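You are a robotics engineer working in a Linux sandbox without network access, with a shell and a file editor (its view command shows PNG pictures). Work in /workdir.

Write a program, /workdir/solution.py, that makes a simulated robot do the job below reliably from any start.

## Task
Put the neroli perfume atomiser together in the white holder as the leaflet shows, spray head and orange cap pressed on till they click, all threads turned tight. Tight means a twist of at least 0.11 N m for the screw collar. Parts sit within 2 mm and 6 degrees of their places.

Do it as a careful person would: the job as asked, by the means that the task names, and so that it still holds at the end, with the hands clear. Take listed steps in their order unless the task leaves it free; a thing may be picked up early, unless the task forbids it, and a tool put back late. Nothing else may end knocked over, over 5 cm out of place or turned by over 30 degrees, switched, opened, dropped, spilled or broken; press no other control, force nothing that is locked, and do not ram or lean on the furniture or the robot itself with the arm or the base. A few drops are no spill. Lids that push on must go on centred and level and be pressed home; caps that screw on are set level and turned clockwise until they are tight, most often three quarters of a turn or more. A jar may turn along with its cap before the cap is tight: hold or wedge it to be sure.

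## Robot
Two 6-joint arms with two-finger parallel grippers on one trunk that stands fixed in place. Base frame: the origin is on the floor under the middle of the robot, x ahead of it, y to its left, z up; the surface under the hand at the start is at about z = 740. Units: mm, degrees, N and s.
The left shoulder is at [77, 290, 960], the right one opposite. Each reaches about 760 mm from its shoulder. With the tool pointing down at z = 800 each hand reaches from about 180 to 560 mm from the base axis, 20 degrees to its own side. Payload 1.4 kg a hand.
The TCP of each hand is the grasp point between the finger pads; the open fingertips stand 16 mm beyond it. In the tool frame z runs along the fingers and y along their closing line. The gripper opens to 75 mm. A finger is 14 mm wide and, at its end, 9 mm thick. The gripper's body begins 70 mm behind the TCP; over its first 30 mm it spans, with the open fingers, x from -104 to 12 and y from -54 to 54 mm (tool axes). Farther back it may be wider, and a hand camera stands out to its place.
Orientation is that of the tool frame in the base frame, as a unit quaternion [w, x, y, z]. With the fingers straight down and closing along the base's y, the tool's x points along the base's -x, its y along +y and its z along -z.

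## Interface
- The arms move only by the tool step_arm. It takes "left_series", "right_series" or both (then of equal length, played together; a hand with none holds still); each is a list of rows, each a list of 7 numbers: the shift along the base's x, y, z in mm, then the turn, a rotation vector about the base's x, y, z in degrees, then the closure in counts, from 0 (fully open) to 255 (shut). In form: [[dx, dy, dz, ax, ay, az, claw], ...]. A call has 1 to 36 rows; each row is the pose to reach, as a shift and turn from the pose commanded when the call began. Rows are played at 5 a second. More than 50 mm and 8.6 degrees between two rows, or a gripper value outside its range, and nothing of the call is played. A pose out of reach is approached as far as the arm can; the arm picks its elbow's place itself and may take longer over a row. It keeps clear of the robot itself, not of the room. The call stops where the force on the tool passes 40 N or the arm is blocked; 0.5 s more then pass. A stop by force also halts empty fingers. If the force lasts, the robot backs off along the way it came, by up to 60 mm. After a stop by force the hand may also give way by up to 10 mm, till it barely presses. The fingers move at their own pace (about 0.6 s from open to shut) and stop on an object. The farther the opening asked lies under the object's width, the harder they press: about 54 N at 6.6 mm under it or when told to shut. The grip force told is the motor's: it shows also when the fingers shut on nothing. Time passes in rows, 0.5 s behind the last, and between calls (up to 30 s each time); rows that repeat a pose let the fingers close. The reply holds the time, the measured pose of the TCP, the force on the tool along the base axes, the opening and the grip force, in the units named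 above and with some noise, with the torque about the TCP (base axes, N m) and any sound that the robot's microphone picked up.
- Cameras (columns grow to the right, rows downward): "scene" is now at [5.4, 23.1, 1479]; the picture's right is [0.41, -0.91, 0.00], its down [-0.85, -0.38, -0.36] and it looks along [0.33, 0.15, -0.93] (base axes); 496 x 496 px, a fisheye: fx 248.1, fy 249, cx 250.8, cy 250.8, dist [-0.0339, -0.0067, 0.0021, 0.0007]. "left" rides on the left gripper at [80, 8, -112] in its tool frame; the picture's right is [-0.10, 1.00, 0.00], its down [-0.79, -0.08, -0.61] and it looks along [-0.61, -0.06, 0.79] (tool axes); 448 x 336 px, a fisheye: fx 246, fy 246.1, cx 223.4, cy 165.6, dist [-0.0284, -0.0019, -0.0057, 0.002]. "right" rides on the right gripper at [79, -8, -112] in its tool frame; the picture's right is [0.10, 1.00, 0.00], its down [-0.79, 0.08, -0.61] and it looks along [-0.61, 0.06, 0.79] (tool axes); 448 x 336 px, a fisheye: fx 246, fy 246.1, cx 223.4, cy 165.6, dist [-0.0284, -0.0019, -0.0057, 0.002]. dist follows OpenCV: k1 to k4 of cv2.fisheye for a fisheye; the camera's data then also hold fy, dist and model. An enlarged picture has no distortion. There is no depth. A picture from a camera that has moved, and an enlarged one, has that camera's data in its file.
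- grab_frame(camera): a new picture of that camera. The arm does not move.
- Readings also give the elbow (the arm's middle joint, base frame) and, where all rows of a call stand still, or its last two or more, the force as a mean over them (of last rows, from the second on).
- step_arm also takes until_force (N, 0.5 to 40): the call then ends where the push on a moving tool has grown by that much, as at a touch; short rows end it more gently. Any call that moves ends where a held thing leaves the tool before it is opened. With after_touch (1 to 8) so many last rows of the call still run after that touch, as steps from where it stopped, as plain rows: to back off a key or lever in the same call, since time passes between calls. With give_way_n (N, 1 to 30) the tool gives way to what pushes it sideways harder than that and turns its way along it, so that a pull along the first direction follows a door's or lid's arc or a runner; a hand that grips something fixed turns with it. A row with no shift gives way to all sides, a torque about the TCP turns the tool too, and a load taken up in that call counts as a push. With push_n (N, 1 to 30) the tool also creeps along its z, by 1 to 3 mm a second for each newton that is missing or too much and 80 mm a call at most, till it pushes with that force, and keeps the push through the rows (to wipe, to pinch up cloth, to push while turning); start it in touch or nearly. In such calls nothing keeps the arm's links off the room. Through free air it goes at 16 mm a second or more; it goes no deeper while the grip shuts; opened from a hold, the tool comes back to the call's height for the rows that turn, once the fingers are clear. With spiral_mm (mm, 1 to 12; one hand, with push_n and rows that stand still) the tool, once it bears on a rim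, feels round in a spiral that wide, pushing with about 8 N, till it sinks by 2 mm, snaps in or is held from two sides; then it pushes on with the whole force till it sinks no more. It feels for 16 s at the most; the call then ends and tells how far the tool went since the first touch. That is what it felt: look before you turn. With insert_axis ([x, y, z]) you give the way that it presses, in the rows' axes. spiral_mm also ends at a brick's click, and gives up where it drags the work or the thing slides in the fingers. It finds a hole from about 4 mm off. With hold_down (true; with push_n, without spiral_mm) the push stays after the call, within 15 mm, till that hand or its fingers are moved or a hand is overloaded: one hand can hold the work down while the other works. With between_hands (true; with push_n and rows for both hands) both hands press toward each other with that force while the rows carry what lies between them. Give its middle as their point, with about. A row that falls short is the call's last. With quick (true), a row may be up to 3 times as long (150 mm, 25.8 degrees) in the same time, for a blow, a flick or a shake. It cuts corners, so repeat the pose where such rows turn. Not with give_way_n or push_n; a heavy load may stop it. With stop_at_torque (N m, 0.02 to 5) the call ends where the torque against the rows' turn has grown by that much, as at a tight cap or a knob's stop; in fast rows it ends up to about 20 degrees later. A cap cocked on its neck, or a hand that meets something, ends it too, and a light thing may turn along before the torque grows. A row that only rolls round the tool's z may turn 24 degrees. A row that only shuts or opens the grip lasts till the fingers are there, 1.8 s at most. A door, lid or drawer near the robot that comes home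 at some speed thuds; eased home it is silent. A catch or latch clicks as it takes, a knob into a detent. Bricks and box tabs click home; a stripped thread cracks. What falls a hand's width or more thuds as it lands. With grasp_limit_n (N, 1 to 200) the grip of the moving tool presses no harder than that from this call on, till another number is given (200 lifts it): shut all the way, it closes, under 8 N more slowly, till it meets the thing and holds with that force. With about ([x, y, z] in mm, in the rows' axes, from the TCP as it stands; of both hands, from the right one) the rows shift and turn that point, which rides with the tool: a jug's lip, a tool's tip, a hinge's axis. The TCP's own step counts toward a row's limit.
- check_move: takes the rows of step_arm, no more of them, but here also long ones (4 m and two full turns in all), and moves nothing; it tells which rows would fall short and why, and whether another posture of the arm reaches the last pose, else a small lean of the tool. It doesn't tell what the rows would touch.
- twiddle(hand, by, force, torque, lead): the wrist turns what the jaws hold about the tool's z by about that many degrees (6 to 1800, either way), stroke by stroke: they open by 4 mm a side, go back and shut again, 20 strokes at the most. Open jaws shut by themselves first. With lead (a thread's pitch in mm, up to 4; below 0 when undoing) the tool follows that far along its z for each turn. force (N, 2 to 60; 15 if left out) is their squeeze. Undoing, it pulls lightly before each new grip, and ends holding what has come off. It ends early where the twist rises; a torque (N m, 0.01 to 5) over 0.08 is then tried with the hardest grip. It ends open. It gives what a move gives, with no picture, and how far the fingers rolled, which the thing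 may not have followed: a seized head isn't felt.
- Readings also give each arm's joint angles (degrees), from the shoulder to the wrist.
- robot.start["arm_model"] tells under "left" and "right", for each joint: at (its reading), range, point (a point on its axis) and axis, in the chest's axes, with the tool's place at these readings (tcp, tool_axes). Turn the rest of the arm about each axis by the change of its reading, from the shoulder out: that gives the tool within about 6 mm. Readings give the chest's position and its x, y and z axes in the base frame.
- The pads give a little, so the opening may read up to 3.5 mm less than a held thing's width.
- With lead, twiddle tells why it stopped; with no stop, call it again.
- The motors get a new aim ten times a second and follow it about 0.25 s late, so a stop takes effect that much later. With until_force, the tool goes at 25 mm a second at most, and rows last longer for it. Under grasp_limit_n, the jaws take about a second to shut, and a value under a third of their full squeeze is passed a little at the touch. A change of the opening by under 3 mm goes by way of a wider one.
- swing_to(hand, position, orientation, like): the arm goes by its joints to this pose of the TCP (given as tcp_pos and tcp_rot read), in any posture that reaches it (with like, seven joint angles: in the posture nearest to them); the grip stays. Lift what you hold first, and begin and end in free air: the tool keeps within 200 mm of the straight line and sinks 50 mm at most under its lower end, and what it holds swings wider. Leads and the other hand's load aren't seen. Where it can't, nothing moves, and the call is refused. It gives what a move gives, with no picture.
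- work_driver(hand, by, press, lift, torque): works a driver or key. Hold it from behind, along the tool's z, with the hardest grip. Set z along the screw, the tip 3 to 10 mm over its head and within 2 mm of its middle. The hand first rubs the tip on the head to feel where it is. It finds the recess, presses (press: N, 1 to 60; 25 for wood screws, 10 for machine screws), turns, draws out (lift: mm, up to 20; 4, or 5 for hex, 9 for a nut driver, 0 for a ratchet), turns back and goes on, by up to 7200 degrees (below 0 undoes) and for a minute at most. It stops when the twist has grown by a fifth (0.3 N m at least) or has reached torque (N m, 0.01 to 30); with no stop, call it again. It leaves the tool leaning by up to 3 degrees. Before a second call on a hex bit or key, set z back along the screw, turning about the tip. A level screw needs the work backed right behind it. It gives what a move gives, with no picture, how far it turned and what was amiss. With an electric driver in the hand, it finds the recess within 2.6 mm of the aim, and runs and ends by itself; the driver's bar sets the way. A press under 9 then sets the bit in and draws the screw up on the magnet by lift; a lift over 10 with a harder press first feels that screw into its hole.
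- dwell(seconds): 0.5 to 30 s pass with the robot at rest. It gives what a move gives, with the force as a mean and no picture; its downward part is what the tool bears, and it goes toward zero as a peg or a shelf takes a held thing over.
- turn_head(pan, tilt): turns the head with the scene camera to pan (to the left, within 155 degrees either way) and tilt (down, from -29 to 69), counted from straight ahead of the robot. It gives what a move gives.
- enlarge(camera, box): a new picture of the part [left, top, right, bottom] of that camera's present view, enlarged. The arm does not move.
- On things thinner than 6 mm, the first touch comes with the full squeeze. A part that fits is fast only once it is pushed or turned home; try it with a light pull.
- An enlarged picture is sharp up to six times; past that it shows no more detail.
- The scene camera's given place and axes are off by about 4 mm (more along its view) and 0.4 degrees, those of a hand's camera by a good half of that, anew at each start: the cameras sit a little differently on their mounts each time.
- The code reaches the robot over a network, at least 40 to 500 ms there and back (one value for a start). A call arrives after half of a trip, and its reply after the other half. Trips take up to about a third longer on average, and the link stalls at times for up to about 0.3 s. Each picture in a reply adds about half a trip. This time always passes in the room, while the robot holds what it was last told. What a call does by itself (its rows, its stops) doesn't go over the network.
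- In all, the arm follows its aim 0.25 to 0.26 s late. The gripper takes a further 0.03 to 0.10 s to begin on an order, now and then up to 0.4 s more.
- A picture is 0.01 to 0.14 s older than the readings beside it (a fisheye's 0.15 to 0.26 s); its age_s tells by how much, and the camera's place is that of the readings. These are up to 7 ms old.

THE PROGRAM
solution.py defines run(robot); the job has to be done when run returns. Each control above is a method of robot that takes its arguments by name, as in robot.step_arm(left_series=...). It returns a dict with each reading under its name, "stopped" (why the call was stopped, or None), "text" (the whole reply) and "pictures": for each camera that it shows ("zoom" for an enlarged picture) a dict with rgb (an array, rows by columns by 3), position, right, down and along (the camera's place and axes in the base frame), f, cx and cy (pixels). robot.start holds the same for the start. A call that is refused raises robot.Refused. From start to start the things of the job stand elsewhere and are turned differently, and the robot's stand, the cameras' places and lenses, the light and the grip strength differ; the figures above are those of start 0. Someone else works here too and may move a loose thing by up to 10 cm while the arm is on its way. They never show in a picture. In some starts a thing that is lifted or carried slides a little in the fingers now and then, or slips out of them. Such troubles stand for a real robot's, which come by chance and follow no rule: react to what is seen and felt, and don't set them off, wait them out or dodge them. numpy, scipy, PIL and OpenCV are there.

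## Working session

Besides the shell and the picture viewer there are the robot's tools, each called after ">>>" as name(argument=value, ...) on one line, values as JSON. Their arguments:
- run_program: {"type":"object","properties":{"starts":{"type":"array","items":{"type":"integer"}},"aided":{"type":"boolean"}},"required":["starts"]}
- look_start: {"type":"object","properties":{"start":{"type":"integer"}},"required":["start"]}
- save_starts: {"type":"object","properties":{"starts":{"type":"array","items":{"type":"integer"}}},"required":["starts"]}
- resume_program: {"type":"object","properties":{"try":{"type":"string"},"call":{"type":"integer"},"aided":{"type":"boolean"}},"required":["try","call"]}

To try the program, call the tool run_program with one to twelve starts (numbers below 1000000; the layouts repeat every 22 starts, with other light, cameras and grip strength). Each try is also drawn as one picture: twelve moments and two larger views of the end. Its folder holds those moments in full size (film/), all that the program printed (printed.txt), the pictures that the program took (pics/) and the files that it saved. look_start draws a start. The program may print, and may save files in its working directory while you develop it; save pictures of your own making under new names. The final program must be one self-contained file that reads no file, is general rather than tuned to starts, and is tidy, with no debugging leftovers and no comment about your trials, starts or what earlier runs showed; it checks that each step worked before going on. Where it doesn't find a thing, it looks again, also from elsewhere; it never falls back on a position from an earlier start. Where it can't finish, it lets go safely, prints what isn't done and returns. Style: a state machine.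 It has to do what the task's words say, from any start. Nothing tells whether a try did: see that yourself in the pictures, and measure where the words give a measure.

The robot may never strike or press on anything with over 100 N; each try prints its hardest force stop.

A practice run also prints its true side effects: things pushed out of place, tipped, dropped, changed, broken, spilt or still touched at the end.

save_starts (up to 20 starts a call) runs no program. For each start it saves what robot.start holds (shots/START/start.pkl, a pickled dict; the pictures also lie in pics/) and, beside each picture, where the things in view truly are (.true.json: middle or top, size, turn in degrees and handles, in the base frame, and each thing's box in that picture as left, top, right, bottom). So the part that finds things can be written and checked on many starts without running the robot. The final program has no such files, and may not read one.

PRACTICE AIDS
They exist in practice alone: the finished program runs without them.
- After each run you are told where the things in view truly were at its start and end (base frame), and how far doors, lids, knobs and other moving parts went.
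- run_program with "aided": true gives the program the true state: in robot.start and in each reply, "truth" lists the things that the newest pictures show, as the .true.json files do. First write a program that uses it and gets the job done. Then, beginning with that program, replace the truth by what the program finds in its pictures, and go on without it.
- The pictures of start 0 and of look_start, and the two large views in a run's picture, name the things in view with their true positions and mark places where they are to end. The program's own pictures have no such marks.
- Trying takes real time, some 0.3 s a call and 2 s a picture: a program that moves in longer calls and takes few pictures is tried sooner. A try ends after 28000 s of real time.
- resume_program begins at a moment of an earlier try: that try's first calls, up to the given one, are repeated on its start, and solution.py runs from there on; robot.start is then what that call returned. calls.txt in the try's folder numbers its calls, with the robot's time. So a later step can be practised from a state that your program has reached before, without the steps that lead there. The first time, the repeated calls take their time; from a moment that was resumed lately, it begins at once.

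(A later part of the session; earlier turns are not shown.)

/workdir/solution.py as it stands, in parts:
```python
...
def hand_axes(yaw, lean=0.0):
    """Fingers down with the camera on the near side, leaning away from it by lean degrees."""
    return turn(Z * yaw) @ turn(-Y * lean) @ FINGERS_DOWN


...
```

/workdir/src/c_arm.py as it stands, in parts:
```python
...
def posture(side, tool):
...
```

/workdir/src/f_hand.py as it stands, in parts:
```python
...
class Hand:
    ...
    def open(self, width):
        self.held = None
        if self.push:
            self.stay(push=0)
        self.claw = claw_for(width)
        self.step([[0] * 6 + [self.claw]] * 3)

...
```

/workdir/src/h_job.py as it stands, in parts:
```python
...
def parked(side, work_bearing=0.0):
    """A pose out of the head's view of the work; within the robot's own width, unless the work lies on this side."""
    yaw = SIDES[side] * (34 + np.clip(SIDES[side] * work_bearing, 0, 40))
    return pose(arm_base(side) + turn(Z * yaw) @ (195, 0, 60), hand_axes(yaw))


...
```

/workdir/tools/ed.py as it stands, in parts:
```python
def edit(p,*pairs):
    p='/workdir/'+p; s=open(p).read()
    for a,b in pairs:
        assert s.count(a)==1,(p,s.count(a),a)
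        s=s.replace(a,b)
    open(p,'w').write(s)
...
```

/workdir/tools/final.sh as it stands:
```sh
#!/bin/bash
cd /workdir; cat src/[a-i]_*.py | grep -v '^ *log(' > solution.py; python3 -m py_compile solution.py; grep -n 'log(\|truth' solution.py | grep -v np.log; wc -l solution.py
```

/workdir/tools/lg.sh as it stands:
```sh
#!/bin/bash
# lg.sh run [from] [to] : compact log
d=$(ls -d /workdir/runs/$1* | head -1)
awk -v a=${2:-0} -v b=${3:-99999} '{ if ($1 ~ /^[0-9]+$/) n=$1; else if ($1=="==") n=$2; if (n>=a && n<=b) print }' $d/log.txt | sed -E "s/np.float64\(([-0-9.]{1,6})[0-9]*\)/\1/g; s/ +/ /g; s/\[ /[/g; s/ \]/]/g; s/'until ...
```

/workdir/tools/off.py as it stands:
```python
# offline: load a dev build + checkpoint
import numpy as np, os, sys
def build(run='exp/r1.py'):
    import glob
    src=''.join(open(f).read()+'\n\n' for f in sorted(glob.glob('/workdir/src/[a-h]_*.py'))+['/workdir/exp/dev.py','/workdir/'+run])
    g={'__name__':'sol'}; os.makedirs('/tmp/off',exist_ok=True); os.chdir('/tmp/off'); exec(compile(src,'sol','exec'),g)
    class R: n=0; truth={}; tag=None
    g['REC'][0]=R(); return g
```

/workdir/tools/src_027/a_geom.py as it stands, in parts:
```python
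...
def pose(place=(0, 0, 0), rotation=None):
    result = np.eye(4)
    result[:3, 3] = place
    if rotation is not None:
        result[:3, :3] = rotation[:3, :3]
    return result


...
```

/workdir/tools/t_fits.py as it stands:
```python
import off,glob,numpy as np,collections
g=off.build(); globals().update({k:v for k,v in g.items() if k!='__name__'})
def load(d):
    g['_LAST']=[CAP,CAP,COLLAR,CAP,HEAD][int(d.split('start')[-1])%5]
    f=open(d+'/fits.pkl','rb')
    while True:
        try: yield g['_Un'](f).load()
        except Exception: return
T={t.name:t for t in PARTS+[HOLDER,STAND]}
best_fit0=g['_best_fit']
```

>>> run_program(starts=[303,188,208,198,189,190,200,201,202,204], aided=true)

```text
start 303: the program ran to its end; ended at 1154 s after 830 calls; force stops 0; side effects: none; picture: runs/035_start303/film.png
truly, at the start (base frame, mm): neroli flask middle [484.0, -99.0, 780.0], turned -37.0 degrees; spray pump middle [541.0, 171.0, 797.0], turned -69.0 degrees; screw collar middle [472.0, 58.0, 748.0], turned 37.0 degrees; spray head middle [574.0, 242.0, 747.0], turned 109.0 degrees; perfume overcap middle [590.0, -52.0, 761.0], turned -128.0 degrees; orange lipstick refill middle [486.0, 344.0, 779.0], turned -90.0 degrees; red lipstick refill middle [486.0, 296.0, 779.0], turned -90.0 degrees; purple lipstick refill middle [534.0, 344.0, 779.0], turned -90.0 degrees; refill holder middle [510.0, 320.0, 754.0], turned -90.0 degrees; black tester stand middle [520.0, 640.0, 753.0], turned -90.0 degrees; pink lipstick refill middle [534.0, 296.0, 779.0], turned -90.0 degrees
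truly, at the end (base frame, mm): neroli flask middle [520.0, 25.0, 788.0], turned -91.0 degrees; screw collar middle [520.0, 25.0, 826.0], turned 20.0 degrees; perfume overcap middle [520.0, 25.0, 842.0], turned 3.0 degrees; purple lipstick refill middle [534.0, 344.0, 779.0], turned -90.0 degrees; refill holder middle [510.0, 320.0, 754.0], turned -90.0 degrees
DROP flask
54 carry the flask slipped in the fingers
264 grasp the pump slipped in the fingers
DROP pump
303 carry the pump slipped in the fingers
The collar is tight at 0.29 N m.
The spray head has clicked.
677 approach the orange cap isn't where it was seen
DROP orange cap
715 carry the orange cap slipped in the fingers
The orange cap has clicked.
Done: the atomiser is put together.

start 188: the program ran to its end; ended at 1065 s after 759 calls; force stops 0; side effects: none; picture: runs/035_start188/film.png
truly, at the start (base frame, mm): neroli flask middle [613.0, -7.0, 780.0], turned 94.0 degrees; screw collar middle [454.0, -183.0, 748.0], turned 135.0 degrees; spray head middle [540.0, 39.0, 747.0], turned -53.0 degrees; perfume overcap middle [547.0, 91.0, 761.0], turned -71.0 degrees; orange lipstick refill middle [436.0, 344.0, 779.0], turned -90.0 degrees; red lipstick refill middle [436.0, 296.0, 779.0], turned -90.0 degrees; purple lipstick refill middle [484.0, 344.0, 779.0], turned -90.0 degrees; refill holder middle [460.0, 320.0, 754.0], turned -90.0 degrees; pink lipstick refill middle [484.0, 296.0, 779.0], turned -90.0 degrees; black tester stand middle [470.0, 640.0, 753.0], turned -90.0 degrees; cream header sign middle [580.0, 290.0, 795.0], turned -90.0 degrees; slotted sign holder middle [580.0, 290.0, 749.0], turned -90.0 degrees
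truly, at the end (base frame, mm): neroli flask middle [470.0, 25.0, 788.0], turned 89.0 degrees; screw collar middle [470.0, 25.0, 826.0], turned 158.0 degrees; spray head middle [470.0, 24.0, 849.0], turned -22.0 degrees; perfume overcap middle [470.0, 25.0, 842.0], turned 175.0 degrees; purple lipstick refill middle [484.0, 344.0, 779.0], turned -90.0 degrees; refill holder middle [460.0, 320.0, 754.0], turned -90.0 degrees; black tester stand middle [470.0, 640.0, 753.0], turned -90.0 degrees; cream header sign middle [580.0, 290.0, 795.0], turned -90.0 degrees
DROP flask
110 carry the flask slipped in the fingers
DROP pump
276 carry the pump slipped in the fingers
The collar is tight at 0.24 N m.
The spray head has clicked.
DROP orange cap
655 carry the orange cap slipped in the fingers
The orange cap has clicked.
Done: the atomiser is put together.

start 208: the program ran to its end; ended at 950 s after 666 calls; force stops 0; side effects: none; picture: runs/035_start208/film.png
truly, at the start (base frame, mm): neroli flask middle [389.0, -157.0, 780.0], turned 65.0 degrees; screw collar middle [442.0, -362.0, 748.0], turned -27.0 degrees; spray head middle [358.0, -240.0, 747.0], turned 53.0 degrees; perfume overcap middle [340.0, -556.0, 761.0], turned 86.0 degrees; pump holder middle [507.0, -256.0, 781.0], turned -170.0 degrees; red lipstick refill middle [588.0, -99.0, 779.0], turned -135.0 degrees; orange lipstick refill middle [622.0, -65.0, 779.0], turned -135.0 degrees; pink lipstick refill middle [622.0, -133.0, 779.0], turned -135.0 degrees; leaflet middle [590.0, -582.0, 873.0], turned -149.0 degrees; refill holder middle [622.0, -99.0, 754.0], turned -135.0 degrees; purple lipstick refill middle [656.0, -99.0, 779.0], turned -135.0 degrees
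truly, at the end (base frame, mm): neroli flask middle [421.0, -315.0, 788.0], turned 45.0 degrees; screw collar middle [421.0, -315.0, 826.0], turned 9.0 degrees; spray head middle [421.0, -315.0, 849.0], turned -18.0 degrees; perfume overcap middle [421.0, -315.0, 842.0], turned 111.0 degrees; supply carton middle [198.0, -813.0, 785.0], turned -131.0 degrees
DROP flask
58 carry the flask slipped in the fingers
101 set_down the flask slipped in the fingers
DROP pump
253 carry the pump slipped in the fingers
The collar is tight at 0.26 N m.
462 carry the spray head slipped in the fingers
The spray head has clicked.
DROP orange cap
594 carry the orange cap slipped in the fingers
The orange cap has clicked.
Done: the atomiser is put together.

start 198: the program ran to its end; ended at 1754 s after 886 calls; force stops 0; side effects: none; picture: runs/035_start198/film.png
truly, at the start (base frame, mm): neroli flask middle [563.0, 60.0, 780.0], turned 51.0 degrees; spray pump middle [434.0, 204.0, 797.0], turned -115.0 degrees; screw collar middle [414.0, 69.0, 748.0], turned -117.0 degrees; spray head middle [453.0, -268.0, 747.0], turned -108.0 degrees; perfume overcap middle [522.0, -202.0, 761.0], turned -14.0 degrees; pump holder middle [434.0, 204.0, 781.0], turned -115.0 degrees; red lipstick refill middle [436.0, 296.0, 779.0], turned -90.0 degrees; pink lipstick refill middle [484.0, 296.0, 779.0], turned -90.0 degrees; orange lipstick refill middle [436.0, 344.0, 779.0], turned -90.0 degrees; refill holder middle [460.0, 320.0, 754.0], turned -90.0 degrees; purple lipstick refill middle [484.0, 344.0, 779.0], turned -90.0 degrees; cream header sign middle [580.0, 290.0, 795.0], turned -90.0 degrees
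truly, at the end (base frame, mm): neroli flask middle [470.0, 24.0, 788.0], turned -90.0 degrees; screw collar middle [470.0, 24.0, 826.0], turned -130.0 degrees; spray head middle [471.0, 24.0, 849.0], turned -71.0 degrees; perfume overcap middle [470.0, 24.0, 842.0], turned -26.0 degrees; orange lipstick refill middle [436.0, 344.0, 779.0], turned -90.0 degrees; red lipstick refill middle [436.0, 296.0, 779.0], turned -90.0 degrees; purple lipstick refill middle [484.0, 344.0, 779.0], turned -90.0 degrees; refill holder middle [460.0, 320.0, 754.0], turned -90.0 degrees; pink lipstick refill middle [484.0, 296.0, 779.0], turned -90.0 degrees; pump holder middle [434.0, 204.0, 781.0], turned -115.0 degrees; black tester stand middle [470.0, 640.0, 753.0], turned -90.0 degrees; cream header sign middle [580.0, 290.0, 795.0], turned -90.0 degrees
DROP flask
56 carry the flask slipped in the fingers
90 grasp the fingers met something beside the flask
135 set_down the flask slipped in the fingers
172 set_down the flask slipped in the fingers
210 set_down the flask slipped in the fingers
304 carry the flask slipped in the fingers
DROP pump
409 carry the pump slipped in the fingers
The collar is tight at 0.23 N m.
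The spray head has clicked.
DROP orange cap
723 carry the orange cap slipped in the fingers
The orange cap has clicked.
Done: the atomiser is put together.

start 189: the program ran to its end; ended at 1045 s after 714 calls; force stops 0; side effects: none; picture: runs/035_start189/film.png
truly, at the start (base frame, mm): neroli flask middle [323.0, -377.0, 780.0], turned 78.0 degrees; spray pump middle [572.0, -376.0, 797.0], turned -120.0 degrees; screw collar middle [483.0, -105.0, 748.0], turned 105.0 degrees; spray head middle [408.0, -234.0, 747.0], turned 54.0 degrees; perfume overcap middle [506.0, -499.0, 761.0], turned 157.0 degrees; pump holder middle [572.0, -376.0, 781.0], turned -120.0 degrees; red lipstick refill middle [659.0, -99.0, 779.0], turned -135.0 degrees
truly, at the end (base frame, mm): neroli flask middle [492.0, -315.0, 788.0], turned -135.0 degrees; spray pump middle [493.0, -315.0, 804.0], turned -105.0 degrees; screw collar middle [492.0, -315.0, 826.0], turned 79.0 degrees; spray head middle [493.0, -315.0, 849.0], turned -117.0 degrees; perfume overcap middle [506.0, -499.0, 761.0], turned 157.0 degrees; supply carton middle [269.0, -813.0, 785.0], turned -131.0 degrees
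DROP flask
52 carry the flask slipped in the fingers
The collar is tight at 0.25 N m.
DROP spray head
465 carry the spray head slipped in the fingers
The spray head has clicked.
Not done: still to be fitted are the orange cap.

start 190: the program ran to its end; ended at 784 s after 537 calls; force stops 0; side effects: none; picture: runs/035_start190/film.png
truly, at the start (base frame, mm): neroli flask middle [471.0, -157.0, 780.0], turned 43.0 degrees; spray pump middle [527.0, -194.0, 797.0], turned -131.0 degrees; screw collar middle [404.0, -412.0, 748.0], turned 46.0 degrees; spray head middle [496.0, -317.0, 747.0], turned 75.0 degrees; perfume overcap middle [551.0, -290.0, 761.0], turned 103.0 degrees; pump holder middle [527.0, -194.0, 781.0], turned -131.0 degrees
truly, at the end (base frame, mm): neroli flask middle [456.0, -279.0, 788.0], turned 44.0 degrees; spray pump middle [456.0, -279.0, 804.0], turned -136.0 degrees; screw collar middle [456.0, -279.0, 826.0], turned 76.0 degrees; perfume overcap middle [456.0, -279.0, 842.0], turned -72.0 degrees; supply carton middle [233.0, -778.0, 785.0], turned -131.0 degrees
DROP flask
55 carry the flask slipped in the fingers
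The collar is tight at 0.23 N m.
The spray head has clicked.
DROP orange cap
379 carry the orange cap slipped in the fingers
The orange cap has clicked.
Done: the atomiser is put together.

start 200: the program ran to its end; ended at 1026 s after 815 calls; force stops 0; side effects: none; picture: runs/035_start200/film.png
truly, at the start (base frame, mm): neroli flask middle [508.0, -250.0, 780.0], turned 170.0 degrees; screw collar middle [691.0, -45.0, 748.0], turned -154.0 degrees; spray head middle [429.0, -113.0, 747.0], turned 67.0 degrees; perfume overcap middle [393.0, -193.0, 761.0], turned -158.0 degrees; red lipstick refill middle [486.0, 146.0, 779.0], turned -90.0 degrees; orange lipstick refill middle [486.0, 194.0, 779.0], turned -90.0 degrees; pink lipstick refill middle [534.0, 146.0, 779.0], turned -90.0 degrees; refill holder middle [510.0, 170.0, 754.0], turned -90.0 degrees; purple lipstick refill middle [534.0, 194.0, 779.0], turned -90.0 degrees; pump holder middle [604.0, -110.0, 781.0], turned -77.0 degrees; cream header sign middle [630.0, 140.0, 795.0], turned -90.0 degrees; slotted sign holder middle [630.0, 140.0, 749.0], turned -90.0 degrees
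truly, at the end (base frame, mm): neroli flask middle [520.0, -125.0, 788.0], turned -90.0 degrees; screw collar middle [520.0, -125.0, 826.0], turned -141.0 degrees; spray head middle [520.0, -126.0, 849.0], turned 34.0 degrees; perfume overcap middle [520.0, -125.0, 842.0], turned 158.0 degrees; black tester stand middle [520.0, 490.0, 753.0], turned -90.0 degrees; orange lipstick refill middle [486.0, 194.0, 779.0], turned -90.0 degrees
DROP flask
50 carry the flask slipped in the fingers
The collar is tight at 0.30 N m.
The spray head has clicked.
DROP orange cap
743 carry the orange cap slipped in the fingers
The orange cap has clicked.
Done: the atomiser is put together.

start 201: the program ran to its end; ended at 1383 s after 913 calls; force stops 0; side effects: none; picture: runs/035_start201/film.png
truly, at the start (base frame, mm): neroli flask middle [424.0, -215.0, 780.0], turned -147.0 degrees; screw collar middle [286.0, -346.0, 748.0], turned -56.0 degrees; perfume overcap middle [516.0, -464.0, 761.0], turned 152.0 degrees; pump holder middle [537.0, -181.0, 781.0], turned -96.0 degrees; red lipstick refill middle [588.0, -99.0, 779.0], turned -135.0 degrees; leaflet middle [676.0, -549.0, 873.0], turned -141.0 degrees; orange lipstick refill middle [622.0, -65.0, 779.0], turned -135.0 degrees; pink lipstick refill middle [622.0, -133.0, 779.0], turned -135.0 degrees; refill holder middle [622.0, -99.0, 754.0], turned -135.0 degrees; supply carton middle [198.0, -813.0, 785.0], turned -131.0 degrees; purple lipstick refill middle [656.0, -99.0, 779.0], turned -135.0 degrees
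truly, at the end (base frame, mm): neroli flask middle [420.0, -315.0, 788.0], turned 44.0 degrees; screw collar middle [420.0, -315.0, 826.0], turned -87.0 degrees; perfume overcap middle [420.0, -315.0, 842.0], turned 22.0 degrees; supply carton middle [198.0, -813.0, 785.0], turned -131.0 degrees
DROP flask
50 carry the flask slipped in the fingers
266 approach the collar isn't where it was seen
The collar is tight at 0.23 N m.
DROP spray head
403 carry the spray head slipped in the fingers
652 carry the spray head slipped in the fingers
The spray head has clicked.
DROP orange cap
737 carry the orange cap slipped in the fingers
The orange cap has clicked.
Done: the atomiser is put together.

start 202: the program ran to its end; ended at 611 s after 446 calls; force stops 0; side effects: none; picture: runs/035_start202/film.png
truly, at the start (base frame, mm): neroli flask middle [347.0, 127.0, 780.0], turned 113.0 degrees; spray pump middle [468.0, 112.0, 797.0], turned -112.0 degrees; screw collar middle [509.0, -144.0, 748.0], turned 84.0 degrees; spray head middle [551.0, 7.0, 747.0], turned -147.0 degrees; perfume overcap middle [529.0, -45.0, 761.0], turned -160.0 degrees; pump holder middle [468.0, 112.0, 781.0], turned -112.0 degrees; red lipstick refill middle [436.0, 246.0, 779.0], turned -90.0 degrees; orange lipstick refill middle [436.0, 294.0, 779.0], turned -90.0 degrees; pink lipstick refill middle [484.0, 246.0, 779.0], turned -90.0 degrees; refill holder middle [460.0, 270.0, 754.0], turned -90.0 degrees; purple lipstick refill middle [484.0, 294.0, 779.0], turned -90.0 degrees; cream header sign middle [580.0, 240.0, 795.0], turned -90.0 degrees; slotted sign holder middle [580.0, 240.0, 749.0], turned -90.0 degrees
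truly, at the end (base frame, mm): neroli flask middle [470.0, -25.0, 788.0], turned 88.0 degrees; spray pump middle [470.0, -25.0, 804.0], turned -121.0 degrees; screw collar middle [470.0, -25.0, 826.0], turned -81.0 degrees; spray head middle [551.0, 7.0, 747.0], turned -147.0 degrees; perfume overcap middle [529.0, -45.0, 761.0], turned -160.0 degrees; orange lipstick refill middle [436.0, 294.0, 779.0], turned -90.0 degrees; red lipstick refill middle [436.0, 246.0, 779.0], turned -90.0 degrees; purple lipstick refill middle [484.0, 294.0, 779.0], turned -90.0 degrees; refill holder middle [460.0, 270.0, 754.0], turned -90.0 degrees; black tester stand middle [470.0, 590.0, 753.0], turned -90.0 degrees
DROP flask
54 carry the flask slipped in the fingers
DROP collar
282 carry the collar slipped in the fingers
304 approach the collar isn't where it was seen
The collar is tight at 0.28 N m.
Not done: still to be fitted are the spray head, the orange cap.

start 204: the program ran to its end; ended at 1052 s after 582 calls; force stops 0; side effects: none; picture: runs/035_start204/film.png
truly, at the start (base frame, mm): neroli flask middle [454.0, -268.0, 780.0], turned -126.0 degrees; spray pump middle [572.0, -272.0, 797.0], turned -146.0 degrees; screw collar middle [417.0, -222.0, 748.0], turned -5.0 degrees; spray head middle [319.0, -222.0, 747.0], turned 121.0 degrees; perfume overcap middle [306.0, -455.0, 761.0], turned 60.0 degrees; pump holder middle [572.0, -272.0, 781.0], turned -146.0 degrees; red lipstick refill middle [624.0, -134.0, 779.0], turned -135.0 degrees; orange lipstick refill middle [658.0, -100.0, 779.0], turned -135.0 degrees
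truly, at the end (base frame, mm): neroli flask middle [456.0, -350.0, 788.0], turned 44.0 degrees; spray pump middle [457.0, -350.0, 804.0], turned -161.0 degrees; screw collar middle [456.0, -350.0, 826.0], turned -28.0 degrees; spray head middle [457.0, -350.0, 849.0], turned -22.0 degrees; perfume overcap middle [306.0, -455.0, 761.0], turned 60.0 degrees; supply carton middle [233.0, -849.0, 785.0], turned -131.0 degrees
DROP flask
50 carry the flask slipped in the fingers
The collar is tight at 0.23 N m.
DROP spray head
435 carry the spray head slipped in the fingers
The spray head has clicked.
Not done: still to be fitted are the orange cap.
```

```bash
cd /workdir; tools/py tools/nar.py 035_start198 56 330 | grep -v "loc (\|likeliest" | cut -c1-200; for n in 135 172 210 304; do tools/lg.sh 035_start198 $((n-4)) $n | grep -v "fit\|==" | cut -c1-150 | sed -e 's/T\[.*\] w/w/'; done; grep -c "out of reach" runs/035*/log.txt | tr '\n' ' '
```

```text
plan@72 | plan (19.7 'right' G(180 51 hold=42) 108.7 -34 ([300. -140])) tilt 91.7
grasp@85 | TROUBLE the fingers met something beside the flask
plan@109 | plan (25.8 'right' G(180 51 hold=42) 108.7 -34 ([300. -140])) tilt 91.6
grasp@120 set_down@133 | TROUBLE the flask slipped in the fingers
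plan@151 | plan (17.7 'right' G(180 51 hold=42) 108.7 -34 ([300. -140])) tilt 90.1
grasp@159 set_down@171 | TROUBLE the flask slipped in the fingers
plan@188 | plan (19.9 'right' G(180 51 hold=42) 108.7 -34 ([300. -140])) tilt 89.4
grasp@198 set_down@209 | TROUBLE the flask slipped in the fingers
plan@226 | plan (23.2 'right' G(180 51 hold=42) 108.7 -34 ([300. -140])) tilt 90.1
grasp@236 set_down@247 | set down (737.4 818.5) 0.07
plan@280 | plan (2.9 'left' G(270 22 hold=0) -0.32 22 None) tilt 0.00
grasp@289 carry@303 | TROUBLE the flask slipped in the fingers
plan@320 | plan (6.7 'right' G(90 29 hold=0) 359.7 29 None) tilt 0.00
 grasp@330
 131 r 3x[3.1 1.5 7.9 0.5 -0.6 0.1 255.] -> [562.5 21.5 767.2] F[0. -0.7 -1.7] w43.4 g32.5
 132 r 2x[1.6 1.7 6.4 0.4 -0.5 0.3 255.] -> [565.1 21.8 773.4] F[0.6 -0.1 -2.2] w43.4 g32.0
 134 r 6x[-3.2 -1.3 67.6 -0.2 0.6 -0.2 255.] -> [563.9 21.6 838.8] F[0.6 0.3 -2.3] w43.4 g32.3
 135 r 24x[-272. -157.5 -17.8 -85.3 -7.7 19.1 255.] -> [397.9 -66.9 845.1] F[-0.5 0.9 0.] w9.4 g0.1 stopped in row 16 (right ha
TROUBLE the flask slipped in the fingers
 168 r 2x[-0.7 -0.2 12.6 0.1 0. 0. 255.] -> [438.6 -100.8 765.9] F[1. -0.4 -1.3] w43.3 g32.6
 169 r 3x[4.9 1.3 9. 0.4 -1.2 0.1 255.] -> [441.3 -100.2 772.6] F[-1.3 0.8 -2.2] w43.3 g32.7
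 170 r 1x[0.5 0.6 1.5 0.2 -0.5 -0.1 255.] -> [443.8 -100.6 775.7] F[0.6 -0.6 -1.9] w43.3 g32.3
 172 r 4x[-0.4 -0.4 44.3 0.1 0.1 -0.1 255.] -> [447.3 -97.9 825.9] F[-0.3 0.2 0.5] w9.3 g0.1 stopped in row 4 (right hand): the he
TROUBLE the flask slipped in the fingers
 206 r 3x[2.8 2.6 8.1 0.5 -1.2 0.2 255.] -> [426.2 -115.7 775.] F[0.5 0.5 -3.5] w43.5 g32.1
 207 r 1x[2.9 1.8 2.3 0.3 -0.5 0.3 255.] -> [426.9 -114.6 775.8] F[-1. 1. -1.5] w43.5 g32.1
 208 r 1x[2. 0.2 1.7 0.2 -0.3 0. 255.] -> [429.6 -113.7 777.7] F[-0.2 -0.8 -1.9] w43.5 g31.5
 210 r 3x[0.1 -0.6 41. 0. -0. -0.1 255.] -> [436.3 -110.7 826.3] F[0.7 0.2 -0.5] w4.1 g0.0 stopped in row 3 (right hand): the hel
TROUBLE the flask slipped in the fingers
 300 l 2x[1. -0.6 13.8 -0.5 -0.3 -0.1 255.] -> [299.1 -136. 794.8] F[1.8 -1.8 -2.8] w43.4 g31.9
 301 l 3x[2.3 -2.2 7.5 -0.6 -0.5 0.2 255.] -> [303.4 -137.3 802.5] F[-1.4 1.8 -2.1] w43.4 g31.7
 302 l 1x[-2.3 -1.9 3.5 -0.3 -0.2 -0.2 255.] -> [301.4 -139.6 805.8] F[-0.3 0.1 -1.6] w43.4 g32.1
 304 l 4x[0.1 1. 41.9 0. -0. 0.1 255.] -> [304. -141.5 856.3] F[0. 1.3 0.3] w7.1 g0.0 stopped in row 4 (left hand): the held th
TROUBLE the flask slipped in the fingers
runs/035_start188/log.txt:1 runs/035_start189/log.txt:0 runs/035_start190/log.txt:0 runs/035_start198/log.txt:0 runs/035_start200/log.txt:0 runs/035_start201/log.txt:3 runs/035_start202/log.txt:0 runs/035_start204/log.txt:0 runs/035_start208/log.txt:21 runs/035_start303/log.txt:0 
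```

```bash
cd /workdir; grep "out of reach" runs/035_start208/log.txt | sed -e 's/^ *\([0-9]*\) \(.\) \([0-9]*\)x\(\[[^]]*\]\).*(row [0-9]*: \(.*\)/\1 \2 \3 \4 \5/' | cut -c1-170 | awk 'NR%3==1'; n=$(grep -m1 "out of reach" runs/035_start208/log.txt | awk '{print $1}'); tools/py tools/nar.py 035_start208 $((n-30)) $((n+60)) | grep -v "loc (\|likeliest" | cut -c1-200
```

```text
219 r 17 [-292.2 -147.1  139.9   22.1   11.   -26.    58.8] joint 4 at its end (1 is at the shoulder); short by 4.0 mm and 0.0 degrees)
322 r 19 [-152.3   -8.3   59.5   -9.4  -13.6  -84.3  171.4] joint 4 at its end (1 is at the shoulder); short by 11.0 mm and 6.0 degrees)
325 r 2 [ -6.7   0.8   8.7  -1.5   0.2  -5.7 171.4] joint 4 at its end (1 is at the shoulder); short by 6.0 mm and 3.0 degrees)
436 r 1 [-6.8  2.8  4.1  0.9  0.5 -3.5 71.7] joint 4 at its end (1 is at the shoulder); short by 7.0 mm and 3.0 degrees)
465 r 19 [-212.5 -217.7  116.     7.7   14.8  -84.   207.1] joint 4 at its end (1 is at the shoulder); short by 7.0 mm and 2.0 degrees)
561 r 1 [ -7.4   9.7   3.5   1.2  -0.1  -0.8 162.9] joint 4 at its end (1 is at the shoulder); short by 11.0 mm and 1.0 degrees)
600 r 11 [-220.2   81.9  118.8   36.3   20.8  -21.2  207.4] joint 4 at its end (1 is at the shoulder); short by 3.0 mm and 1.0 degrees)
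carry@191 insert@196 judge@208 | inserted 1.4 [0.50 -1.3 -19.5 -0.60 -0.10 -0.30] pump [103.7 -20.1]
release@210 verify@215 | placed flask -20
plan@229 | plan (2 'right' G(0 22 hold=0) 0 22 None) tilt 0.00
approach@230 grasp@237 carry@247 | DROP pump [539.7 -301.5 961.2] 0.00
   TROUBLE the pump slipped in the fingers
plan@267 | plan (23.1 'right' G(180 51 hold=0) 96 -38.7 None) tilt 89.7
 grasp@278
```

```bash
cd /workdir; tools/lg.sh 035_start208 216 224 | grep -v "fit" | cut -c1-170 | sed -e 's/F\[.*\] w/w/'; tools/lg.sh 035_start208 320 330 | grep -v "fit" | cut -c1-170 | sed -e 's/F\[.*\] w/w/'; tools/py - <<'E'
from t_fits import *
for b in (0,-20,-36,-45):
    p=posture('right',parked('right',b)); print(b,round(p.room,1),p.angles.round())
import pickle
f=open('/workdir/runs/035_start208/rec.pkl','rb')
while 1:
    try: r=pickle.load(f)
    except EOFError: break
    if r['n'] in (219,220,221,322,325,326) and 'right_tcp_pos' in r['r']:
        d=r['r']; w,x,y,z=d['right_tcp_rot']; t=pose(d['right_tcp_pos'],Rotation.from_quat([x,y,z,w]).as_matrix()); p=posture('right',t); print(r['n'],d['right_joint angles'],p.angles.round(),round(p.room,1))
E
```

```text
placed flask -19.95
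== 217 survey pump t=907 rss=329 cpu=117
 218 r 1x[0.1 0.2 27.9 -0.1 -0.4 0.1 58.8] -> [426.9 -315. 885.5] w57.6 g0.1
 219 r 17x[-292.2 -147.1 139.9 22.1 11. -26. 58.8] -> [139.7 -463.6 1021.] w57.6 g0.0 right hand out of reach, approached as far as 
 220 r 1x[-4.3 -2.3 1.3 1.4 0.4 -0.3 58.8] -> [138.7 -463.9 1021.1] w57.6 g0.0 right hand out of reach, approached as far as the arm c
 222 locate pump stand at [507.7 -260.9] -> (array([507.7, -260.9, 781.]), 10, 0) 0.91 ([507.0, -256.0, 781.0], -170.0, 0)
 223 locate pump at [508. -260.9] -> (array([508. , -260.9, 825.7]), 10, 0) 0.83 ([507.0, -256.0, 797.0], -170.0, 0)
 224 locate spray head at [357.7 -244.] -> (array([357.6, -244. , 747.]), 0, 0) 0.85 ([358.0, -240.0, 747.0], 53.0, 0)
 320 r 1x[0.3 -0.8 19.6 0.1 -0.2 -0.1 171.4] -> [421.4 -315.7 898.8] w24.8 g0.0
 321 r 24x[-207.4 -154.9 89.3 12.9 -22.7 -119.4 171.4] -> [287.8 -453. 962.7] w24.8 g0.0 right hand out of reach, approached as far as
 322 r 19x[-152.3 -8.3 59.5 -9.4 -13.6 -84.3 171.4] -> [164.9 -472. 1006.5] w24.8 g0.0 right hand out of reach, approached as far as 
 323 r 5x[-29.5 10.8 15.8 -3.2 -1.1 -19.9 171.4] -> [143.4 -465.3 1014.3] w24.8 g0.1 right hand out of reach, approached as far as the 
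 324 r 2x[-7.9 2.3 9.6 -1.5 0.2 -6.9 171.4] -> [142.2 -463.8 1015.2] w24.8 g0.1 right hand out of reach, approached as far as the arm
 325 r 2x[-6.7 0.8 8.7 -1.5 0.2 -5.7 171.4] -> [139.2 -462.8 1018.6] w24.8 g0.1 right hand out of reach, approached as far as the arm
 327 locate pump stand at [507.6 -260.9] -> (array([507.6, -260.9, 781.]), 10, 0) 0.91 ([507.0, -256.0, 781.0], -170.0, 0)
 328 locate spray head at [357.6 -244.] -> (array([357.7, -244. , 747.]), 0, 0) 0.85 ([358.0, -240.0, 747.0], 53.0, 0)
 329 locate orange cap at [337.5 -562.6] -> (array([337.5, -562.6, 761.3]), 0, 0) 0.94 ([340.0, -556.0, 761.0], 86.0, 0)
0 6.2 [-34.  -7.  88.  85.  -0.  -0.]
-20 6.2 [-54.  -7.  88.  85.  -0.  -0.]
-36 6.2 [-70.  -7.  88.  85.  -0.  -0.]
-45 6.2 [-74.  -7.  88.  85.  -0.   0.]
219 [-66.5, -7.1, 0.0, 102.4, 87.4, 89.2, 7.3] [-67.  -7.  89.  87.  -1.   7.] 1.1
220 [-66.9, -7.2, 0.0, 102.5, 87.4, 89.1, 7.0] [-67.  -7.  89.  87.  -1.   7.] 1.3
221 [-66.9, -7.2, 0.0, 102.5, 87.4, 89.1, 7.0] [-67.  -7.  89.  87.  -1.   7.] 1.3
322 [-58.1, 1.3, 0.0, 99.1, 87.5, 89.5, -3.8] [-58.   1.  85.  88.  -0.  -4.] 0.9
325 [-66.3, -6.2, 0.0, 102.5, 87.7, 88.9, 5.1] [-66.  -6.  89.  88.  -1.   5.] 0.6
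326 [-66.4, -6.3, 0.0, 102.5, 87.7, 88.9, 5.1] [-66.  -6.  89.  88.  -1.   5.] 0.6
```

```bash
cd /workdir; tools/py - <<'E'
from ed import *
edit('src/h_job.py',("@ (195, 0, 60), hand_axes(yaw))","@ (200, 0, 60), hand_axes(yaw, 8))"))
E
tools/final.sh; tools/py - <<'E'
import ast,re,collections,importlib.util,numpy as np
src=open('/workdir/solution.py').read(); t=ast.parse(src)
words=collections.Counter(re.findall(r'[A-Za-z_]\w*',src))
for n in ast.walk(t):
    if isinstance(n,(ast.FunctionDef,ast.ClassDef)) and words[n.name]<2: print('unused',n.name)
    if isinstance(n,(ast.Import,ast.ImportFrom)):
        for a in n.names:
            if words[(a.asname or a.name).split('.')[0]]<2: print('import',a.name)
    if isinstance(n,ast.Name) and isinstance(n.ctx,ast.Store) and words[n.id]<2: print('name',n.id,n.lineno)
    if isinstance(n,ast.Attribute) and isinstance(n.ctx,ast.Store) and words[n.attr]<2: print('attr',n.attr,n.lineno)
    if isinstance(n,ast.FunctionDef):
        loads={m.id for m in ast.walk(n) if isinstance(m,ast.Name) and isinstance(m.ctx,ast.Load)}
        for m in ast.walk(n):
            if isinstance(m,ast.Name) and isinstance(m.ctx,ast.Store) and m.id not in loads and m.id!='_': print('local',n.name,m.id)
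        for a in n.args.args:
            if a.arg not in loads and a.arg!='self': print('arg',n.name,a.arg)
print(max(map(len,src.split('\n'))),sum(len(l)>125 for l in src.split('\n')))
s=importlib.util.spec_from_file_location('s','/workdir/solution.py');m=importlib.util.module_from_spec(s);s.loader.exec_module(m)
print(m.posture('right',m.parked('right',-30)))
E
grep -n -i "open(\"\|open('\|pickle\|trial\|debug\|TODO\b" solution.py | grep -v "self.todo\|job.todo"; head -32 solution.py
```

```text
2272 solution.py
unused on_level
arg close_up _radius
134 24
Posture(points=array([[  60.        , -300.        ,  960.        ],
       [  68.76742294, -317.97588093,  960.        ],
       [  43.45080627, -266.06912452, 1217.60581818],
       [ 152.11427094, -488.8622438 , 1264.08503336],
       [ 156.62897194, -498.11875237, 1190.80519627],
       [ 156.62897194, -498.11875237, 1190.80519627]]), axes=array([[ 0.        ,  0.        ,  1.        ],
       [ 0.89879405,  0.43837115, -0.        ],
       [ 0.89879405,  0.43837115, -0.        ],
       [ 0.89879405,  0.43837115, -0.        ],
       [-0.43410495,  0.89004704, -0.1391731 ],
       [ 0.06100947, -0.12508795, -0.99026807]]), room=np.float64(18.279928189992006), angles=array([-6.40000000e+01, -1.26359716e+01,  9.20159357e+01,  7.88600359e+01,
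        2.43254047e-16,  3.96088365e-17]))
import collections
import functools
import itertools

import cv2
import numpy as np
from scipy.ndimage import maximum_filter, uniform_filter1d
from scipy.spatial import ConvexHull
from scipy.spatial.transform import Rotation

# ---------------------------------------------------------------- geometry

X, Y, Z = np.eye(3)
TABLE_Z = 740.0


def unit(v):
    v = np.asarray(v, float)
    return v / np.linalg.norm(v, axis=-1, keepdims=True)


def turn(vector):
    """Rotation matrix of a rotation vector in degrees."""
    return Rotation.from_rotvec(np.radians(vector)).as_matrix()


def turn_vector(matrix):
    return np.degrees(Rotation.from_matrix(matrix[:3, :3]).as_rotvec())


def turn_between(a, b):
    """The shortest rotation that takes direction a to direction b."""
```

```bash
cd /workdir; cat src/e_survey.py
```

```text
# ---------------------------------------------------------------- finding things on the table

CELL = 2.0
GRID = np.dstack(np.meshgrid(np.arange(140, 900, CELL), np.arange(-820, 820, CELL), indexing="ij"))
UNDER_PLATE = (GRID[..., 0] < PLATE_FRONT) & (np.abs(GRID[..., 1]) < PLATE_HALF_WIDTH)


def cell_of(points):
    cells = np.round((np.asarray(points)[..., :2] - GRID[0, 0]) / CELL).astype(int)
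    return np.clip(cells, 0, np.array(GRID.shape[:2]) - 1)


def footprint(points):
    """The mask of the cells that these points enclose."""
    return cv2.fillConvexPoly(np.zeros(GRID.shape[:2], np.uint8), cv2.convexHull(cell_of(points)[:, ::-1].astype(np.int32)), 1)


def disc(radius):
    size = 2 * int(round(radius)) + 1
    return cv2.getStructuringElement(cv2.MORPH_ELLIPSE, (size, size))


def wood_pixels(red, yellow):
    """The pixels of the commonest tint; warm tints count more than those of grey and white things."""
    weights = np.exp(5 * np.minimum(red + yellow, 0.8))
    counts, steps, _ = np.histogram2d(red.ravel(), yellow.ravel(), 60, [(-0.3, 0.9)] * 2, weights=weights.ravel())
    row, column = np.unravel_index(cv2.GaussianBlur(counts, (0, 0), 3).argmax(), counts.shape)
    distance = np.hypot(red - steps[row], yellow - steps[column])
    return distance < distance.min() + 0.15


@functools.lru_cache(maxsize=6)
def colour_classes(picture):
    """Masks of the colours that matter, judged against the wood of the table in the same picture."""
    logs = np.log(picture.smooth + 4)
    red, yellow, light = logs[..., 0] - logs[..., 1], logs[..., 1] - logs[..., 2], logs.mean(axis=2)
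    woody = wood_pixels(red, yellow)
    red, yellow = red - np.median(red[woody]), yellow - np.median(yellow[woody])
    wood = (red + yellow > -0.28) & (red < 0.1) & (yellow < 0.2) & (light > np.median(light[woody]) - 0.9)
    weight = (wood & (red < 0.07) & (light > np.median(light[woody]) - 0.45)).astype(np.float32) + 0.02 * woody + 1e-5
    light = light - cv2.blur(light * weight, (151, 151)) / cv2.blur(weight, (151, 151))
    neutral = (red + yellow < -0.3) & (red > -0.3)
    return {"wood": wood & (light > -0.75),
            HOLDER: neutral & (light > -0.1),
            PUMP: neutral & (light > 0),
            STAND: neutral & (light < 0),
            FLASK: (red > 0.08) & (red < 0.42) & (yellow > -0.25) & (yellow < 0.15) & (light > -1.0),
            COLLAR: (yellow > 0.2) & (yellow > 1.6 * red),
            HEAD: (light < -0.8) & (red < 0.15),
            CAP: (red > 0.27) & (yellow > 0.08) & (yellow < 0.6)}


def silhouette(picture, points):
    """The mask that these base-frame points enclose in the picture."""
    mask = np.zeros((picture.height, picture.width), np.uint8)
    pixels = np.clip(picture.pixels_of(points), -4000, 4000)
    return cv2.fillConvexPoly(mask, cv2.convexHull(pixels.round().astype(np.int32)), 1)


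def nearness(spots, around):
    """How likely a part is to lie there, when it is expected somewhere round a point."""
    return np.clip((620 - np.linalg.norm(spots - around[:2], axis=-1)) / 320, 0, 1)


class Survey:
    """Wide pictures of the table, laid onto a grid of it."""

    # For each thing: the height of its colour's middle, the radius it fills, and the ring around that is free of it.
    BLOBS = {HOLDER: (27, 34, 60, 76), STAND: (42, 30, 66, 80), FLASK: (42, 18, 42, 56), PUMP: (7, 6, 20, 28),
             COLLAR: (9, 12, 22, 30), HEAD: (7, 6, 13, 19), CAP: (22, 14, 32, 42)}

    def __init__(self, pictures, classes=None):
        self.pictures, self.laid = pictures, {}
        self.classes = classes or [colour_classes(picture) for picture in pictures]

    def without(self, known, hands):
        """The survey with the known things and the arms taken for bare wood; what has a colour of its own stays on the holder."""
        blocks = [(thing, carry(place, block)) for thing, place in known.items() for block in blocks_of(thing)]
        blocks += [(hand, block) for hand in hands for block in arm_blocks(hand.side, hand.reading)]
        classes = [{colour: mask.copy() for colour, mask in masks.items()} for masks in self.classes]
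        for (picture, masks), (owner, points) in itertools.product(zip(self.pictures, classes), blocks):
            covered = cv2.dilate(silhouette(picture, points), disc(4)) > 0
            for colour in ("wood", PUMP, STAND) if owner is HOLDER else masks:
                masks[colour][covered] = colour == "wood"
        return Survey(self.pictures, classes)

    def lay(self, masks, z):
        """Mean of the pictures' masks on the level z, and where any picture shows that level."""
        total, seen = np.zeros((2, *GRID.shape[:2]), np.float32)
        for picture, mask in zip(self.pictures, masks):
            corners = GRID[[0, -1, -1, 0], [0, 0, -1, -1]].mean(axis=0) + 100 * np.array([(0, 0), (1, 0), (1, 1), (0, 1)])
            rays = carry(inverse(picture.pose), np.c_[corners, np.full(4, z)])
            lens = np.array([[picture.focal[0], 0, picture.centre[0]], [0, picture.focal[1], picture.centre[1]], Z])
            warp = lens @ np.linalg.lstsq(np.c_[((corners - GRID[0, 0]) / CELL)[:, ::-1], np.ones(4)], rays, rcond=None)[0].T
            both = cv2.warpPerspective(np.dstack([mask, np.ones_like(mask)]).astype(np.float32), warp, GRID.shape[1::-1],
                                       flags=cv2.INTER_LINEAR | cv2.WARP_INVERSE_MAP)
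            total, seen = total + both[..., 0], seen + both[..., 1]
        return total / np.maximum(seen, 1e-3), seen > 0.5

    def share(self, colour, z, inner, outer):
        """How much of the ring between two radii around each cell has this colour."""
        ring = disc(outer / CELL).astype(np.float32)
        if inner:
            hole = disc(inner / CELL)
            ring -= np.pad(hole, (len(ring) - len(hole)) // 2)
        if (colour, z) not in self.laid:
            self.laid[colour, z] = self.lay([masks[colour] for masks in self.classes], z)[0]
        return cv2.filter2D(self.laid[colour, z], -1, ring / ring.sum())

    def blob(self, thing, fallen):
        """The level at which the thing's colour is looked for, and its three radii."""
        height, *radii = self.BLOBS[thing]
        return TABLE_Z + (min(height, thing.half_size[1] + 5) if fallen else height), *radii

    def lookalikes(self, part):
        """A map, from 0 to 1, of where something has the colour of this part."""
        z, radius, _, _ = self.blob(part, True)
        return np.clip(4 * self.share(part, z, 0, radius + 6), 0, 1)

    def candidates(self, thing, around=None, fallen=False, lookalikes=0, count=5):
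        """Places where the colours suit the thing, the likeliest first, each with a weight.

        The weight is low far from the point that the thing is expected round, and where it has lookalikes.
        """
        z, radius, inner, outer = self.blob(thing, fallen)
        weight = np.min([np.linalg.norm(GRID - arm_base(side)[:2], axis=2) for side in SIDES], axis=0) < 790
        weight = weight * ~UNDER_PLATE * (1 - 0.6 * lookalikes) * (1 if around is None else nearness(GRID, around))
        score = self.share(thing, z, 0, radius) * np.clip(1 - 1.7 * self.share(thing, z, inner, outer), 0, 1)
        score *= np.clip(5 * self.share("wood", z, inner, outer + 15), 0, 1) * weight
        score = cv2.GaussianBlur(score, (0, 0), max(radius / 4 / CELL, 0.7))
        peaks = np.argwhere((score == maximum_filter(score, int(2 * inner / CELL))) & (score > 0.05))
        peaks = peaks[np.argsort(-score[peaks[:, 0], peaks[:, 1]])[:count]]
        return [(np.r_[GRID[row, column], z], weight[row, column]) for row, column in peaks]

    def heights(self):
        """A map of how high things may stand, by how much of the wood they hide."""
        masks = [cv2.morphologyEx((~classes["wood"]).astype(np.uint8), cv2.MORPH_CLOSE, disc(2)) for classes in self.classes]
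        masks = [cv2.morphologyEx(mask, cv2.MORPH_OPEN, disc(3)) for mask in masks]
        heights = np.full(GRID.shape[:2], TABLE_Z, np.float32)
        standing = np.ones(GRID.shape[:2], bool)
        for z in TABLE_Z + np.arange(0, 170, 6):
            standing &= self.lay(masks, z)[0] > 0.5
            heights[standing] = z + 6
        heights[standing] = TABLE_Z + 300
        wood = cv2.morphologyEx((self.share("wood", TABLE_Z, 0, 20) > 0.9).astype(np.uint8), cv2.MORPH_OPEN, disc(8))
        table = cv2.fillConvexPoly(np.zeros_like(wood), cv2.convexHull(cv2.findNonZero(wood)), 1)
        heights[(table == 0) & (np.linalg.norm(GRID, axis=2) < 550)] = TABLE_Z
        heights[UNDER_PLATE] = PLATE_TOP
        return heights

    def bare_spots(self):
        """Spots of the table with nothing but wood round them."""
        return GRID[::20, ::20][self.share("wood", TABLE_Z, 0, 45)[::20, ::20] > 0.97]


def blocks_of(thing):
    """Convex blocks that hold the thing, as their corners."""
    def block(x, y, low, high):
        return np.array([(u, v, z) for u in (-x, x) for v in (-y, y) for z in (low, high)])
    extra = {HOLDER: [block(64, 11, -27.4, -21)], STAND: [block(32, 32, 0, 5.5), block(32, 16, 0, 82)]}
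    return extra.get(thing, []) + ([] if thing is STAND else [thing.corners()])


def doubt_of(place, *sigmas):
    """The covariance, in a thing's own axes, of shifts along and turns about the base's axes."""
    back = np.kron(np.eye(2), place[:3, :3].T)
    return back @ variances(*sigmas) @ back.T


def upright_turns(thing):
    return [turn(Z * yaw) for yaw in (np.arange(0, thing.period, 5) if thing.period else [0])]


def fallen_turns(part, tilts=(90,)):
    """The ways in which a part can lie on its side, with its axis tilted so far."""
    yaws, rolls = range(0, 360, 10), (0, 90) if part.period else (0,)
    return [turn(Z * yaw) @ turn(Y * tilt) @ turn(Z * roll) for tilt, yaw, roll in itertools.product(tilts, yaws, rolls)]


def opposite(part, place):
    """The part at rest in the same place, with its ends changed round."""
    if lies(place) and part in (PUMP, COLLAR):
        return about(carry(place, part.middle), turn(Z * 180)) @ place
    return place @ about(part.middle, turn(Y * 180))


def on_ray(picture, thing, rotation, point, level):
    """The thing at rest on that level, turned like this, with its middle seen at this point."""
    eye, height = picture.pose[:3, 3], carry(thing.resting(rotation, point, level), thing.middle)[2]
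    return thing.resting(rotation, eye + (point - eye) * (height - eye[2]) / (point[2] - eye[2]), level)


def outlines(picture, thing, place):
    """The masks of the thing and of the thing grown by some millimetres; of the pump, only its head."""
    corners = thing.corners()
    if thing is PUMP:
        corners[:, 2] = np.maximum(corners[:, 2], 0)
    return [silhouette(picture, carry(place, corners + grow * np.sign(corners - corners.mean(axis=0)))) > 0 for grow in (0, 8)]


def colour_share(picture, thing, place):
    """How well the thing's colour fills its outline and, unless that colour is common, keeps within it."""
    colours, (outline, nearby) = colour_classes(picture)[thing], outlines(picture, thing, place)
    if thing is PUMP and lies(place):
        colours = colours | colour_classes(picture)[STAND]
    if thing in (PUMP, STAND):
        return min(1.0, (colours & outline).sum() / max((0.25 if thing is PUMP else 0.65) * outline.sum(), 1))
    return (colours & outline).sum() / max((colours & nearby).sum(), 0.15 * outline.sum(), 1)


def table_share(picture, thing, place, known):
    """How sure the wood or the known things round its outline make it that the thing is on the table, and no drawing."""
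    outline, nearby = outlines(picture, thing, place)
    ground = colour_classes(picture)["wood"].copy()
    for other, at in known.items():
        for block in blocks_of(other):
            ground |= silhouette(picture, carry(at, block)) > 0
    return min(1.0, 3 * (ground & nearby & ~outline).sum() / max((nearby & ~outline).sum(), 1))


def can_rest(thing, place, known):
    """Whether the thing is borne by the table or the holder at this place, and is clear of the known things."""
    middle = carry(place, thing.middle)
    core = (middle + carry(place, thing.corners())) / 2
    for other, at in known.items():
        if {thing, other} != {PUMP, STAND} and other.shape.hides(carry(inverse(at), middle), carry(inverse(at), core), 0).any():
            return False
    return thing.levels(place)[0] < TABLE_Z + 20 or (np.abs(carry(inverse(known[HOLDER]), middle)[:2]) < (50, 42)).all()


# A pose in the base frame, how sure it is that the thing is there, and how much the edges speak for just this pose.
Sighting = collections.namedtuple("Sighting", "place worth evidence")


def locate(picture, thing, guesses, known, window, count=8):
    """Sightings of the thing near these poses at rest."""
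    to_camera, eye = inverse(picture.pose), picture.pose[:3, 3]
    blockers = [(other.shape, to_camera @ place, 1.0) for other, place in known.items()]
    for frame in search_shape(picture, thing.shape, [to_camera @ guess for guess in guesses], window, blockers, count):
        guess = min(guesses, key=lambda other: np.abs((to_camera @ other - frame)[:3, :3]).sum())
        lean = 6 if lies(guess) else 0.4
        prior = near(to_camera @ guess, doubt_of(guess, 30, 30, 8, lean, lean, 15))
        length = np.ptp(thing.span) * picture.focal[0] / np.linalg.norm(frame[:3, 3])
        reaches = [reach for reach in (14, 9, 6) if lies(guess) and reach < length / 16] + [4, 3, 2, 2]
        fit = fit_shape([picture], thing.shape, frame, prior, blockers, reaches)
        place = picture.pose @ fit.frame
        worth = fit.support * colour_share(picture, thing, place) * table_share(picture, thing, place, known)
        if stands(guess):
            place = upright(place[:3, 3], heading(place[:3, 0]))
        ray, afloat = unit(place[:3, 3] - eye), thing.levels(place)[0] - thing.levels(guess)[0]
        place = pose(-afloat * ray / ray[2]) @ place
        if (stands(guess) or abs(afloat) < 16) and can_rest(thing, place, known):
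            yield Sighting(place, worth, (fit.support - 0.45) * fit.count)


def locate_part(picture, part, middle, known, fallen):
    """Sightings of the part whose middle is seen near this point, the surest first.

    A fallen part may also lie on the holder or lean against something. The pump can stand only in its stand.
    """
    if part is PUMP and STAND in known and np.linalg.norm(middle[:2] - known[STAND][:2, 3]) < 6:
        sightings = locate(picture, PUMP, [raised(known[STAND], PUMP.foot)], known, 2)
        return sorted(sightings, key=lambda sighting: -sighting.worth)
    ways = [] if part is PUMP else [(upright_turns(part), TABLE_Z, 1.0)]
    if fallen:
        ways.append((fallen_turns(part, (LYING_TILT.get(part, 90),)), TABLE_Z, 1.0))
        ways += [([turn(Y * 180)], TABLE_Z, 1.0)] * (part in (COLLAR, HEAD, CAP))
        ways += [(fallen_turns(part, (62, 76, 104, 118)), TABLE_Z, 0.75)] * (part in (FLASK, PUMP, CAP))
        if np.linalg.norm(middle[:2] - known[HOLDER][:2, 3]) < 80:
            ways.append((fallen_turns(part), known[HOLDER][2, 3], 0.75))
    window = {PUMP: 22, STAND: 25, FLASK: 22 + 12 * fallen}.get(part, 12)
    sightings = []
    for rotations, level, weight in ways:
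        if all(sighting.worth < weight - 0.1 for sighting in sightings) or weight == 1:
            guesses = [on_ray(picture, part, rotation, middle, level) for rotation in rotations]
            sightings += [sighting._replace(worth=sighting.worth * (1 + weight) / 2)
                          for sighting in locate(picture, part, guesses, known, window)]
    return sorted(sightings, key=lambda sighting: -sighting.worth)


def likeliest(part, places, views, known):
    """Of these poses and their opposites, the one that the views bear out best, as the last view shows it.

    A view is a picture and a pose that tells where it shows the part.
    """
    distinct = []
    for place in places + [opposite(part, place) for place in places]:
        if not any(np.abs(np.abs(place[2, 0]) - np.abs(other[2, 0])) * bool(part.period) < 0.5
                   and angle_between(place[:3, 2], other[:3, 2]) < 12 for other in distinct):
            distinct.append(place)
    best, most = places[0], -np.inf
    for place in distinct:
        level = known[HOLDER][2, 3] if part.levels(place)[0] > TABLE_Z + 14 else TABLE_Z
        total = 3.0 * stands(place) - 8.0 * (lies(place) and abs(tilt_of(place) - LYING_TILT.get(part, 90)) > 10)
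        for picture, seen in views:
            guess = on_ray(picture, part, place[:3, :3], carry(seen, part.middle), level)
            sighting = max(locate(picture, part, [guess], known, 12, 3), key=lambda found: found.evidence, default=None)
            total += sighting.evidence if sighting else -10
        if sighting and total > most:
            best, most = sighting.place, total
    return best


class Lookout:
    """The camera in the robot's head."""

    def __init__(self, robot):
        self.robot, self.lens = robot, Picture(robot.start["pictures"]["scene"])

    def face(self, point):
        tilt = np.degrees(np.arctan2(1485 - point[2], np.hypot(*point[:2]) - 25))
        self.robot.turn_head(pan=float(heading(point)), tilt=float(min(tilt, 68)))

    def picture(self, offset, half):
        middle = np.clip(self.lens.centre + offset, half, self.lens.width - half)
        box = [int(value) for value in (*(middle - half), *(middle + half))]
        picture = Picture(self.robot.enlarge(camera="scene", box=box)["pictures"]["zoom"])
        self.lens.pose = picture.pose
        return picture

    def close_up(self, point, _radius):
        return self.picture(self.lens.pixels_of(point) - self.lens.centre, 42)

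    def find_holder(self):
        pictures = []
        for pan in (-40, 40, 0):
            self.robot.turn_head(pan=pan, tilt=56)
            pictures.append(self.picture(0, 85))
        best = Sighting(None, 0.55, 0)
        for middle, _ in Survey(pictures).candidates(HOLDER, count=6):
            self.face(middle)
            guesses = [HOLDER.resting(rotation, middle) for rotation in upright_turns(HOLDER)]
            best = max([best, *locate(self.picture(0, 42), HOLDER, guesses, {}, 16)], key=lambda sighting: sighting.worth)
            if best.worth > 0.7:
                break
        return best.place

    def overview(self):
        return Survey([self.picture(np.array([right, down]), 62) for right in (-58, 58) for down in (-58, 58)])
```

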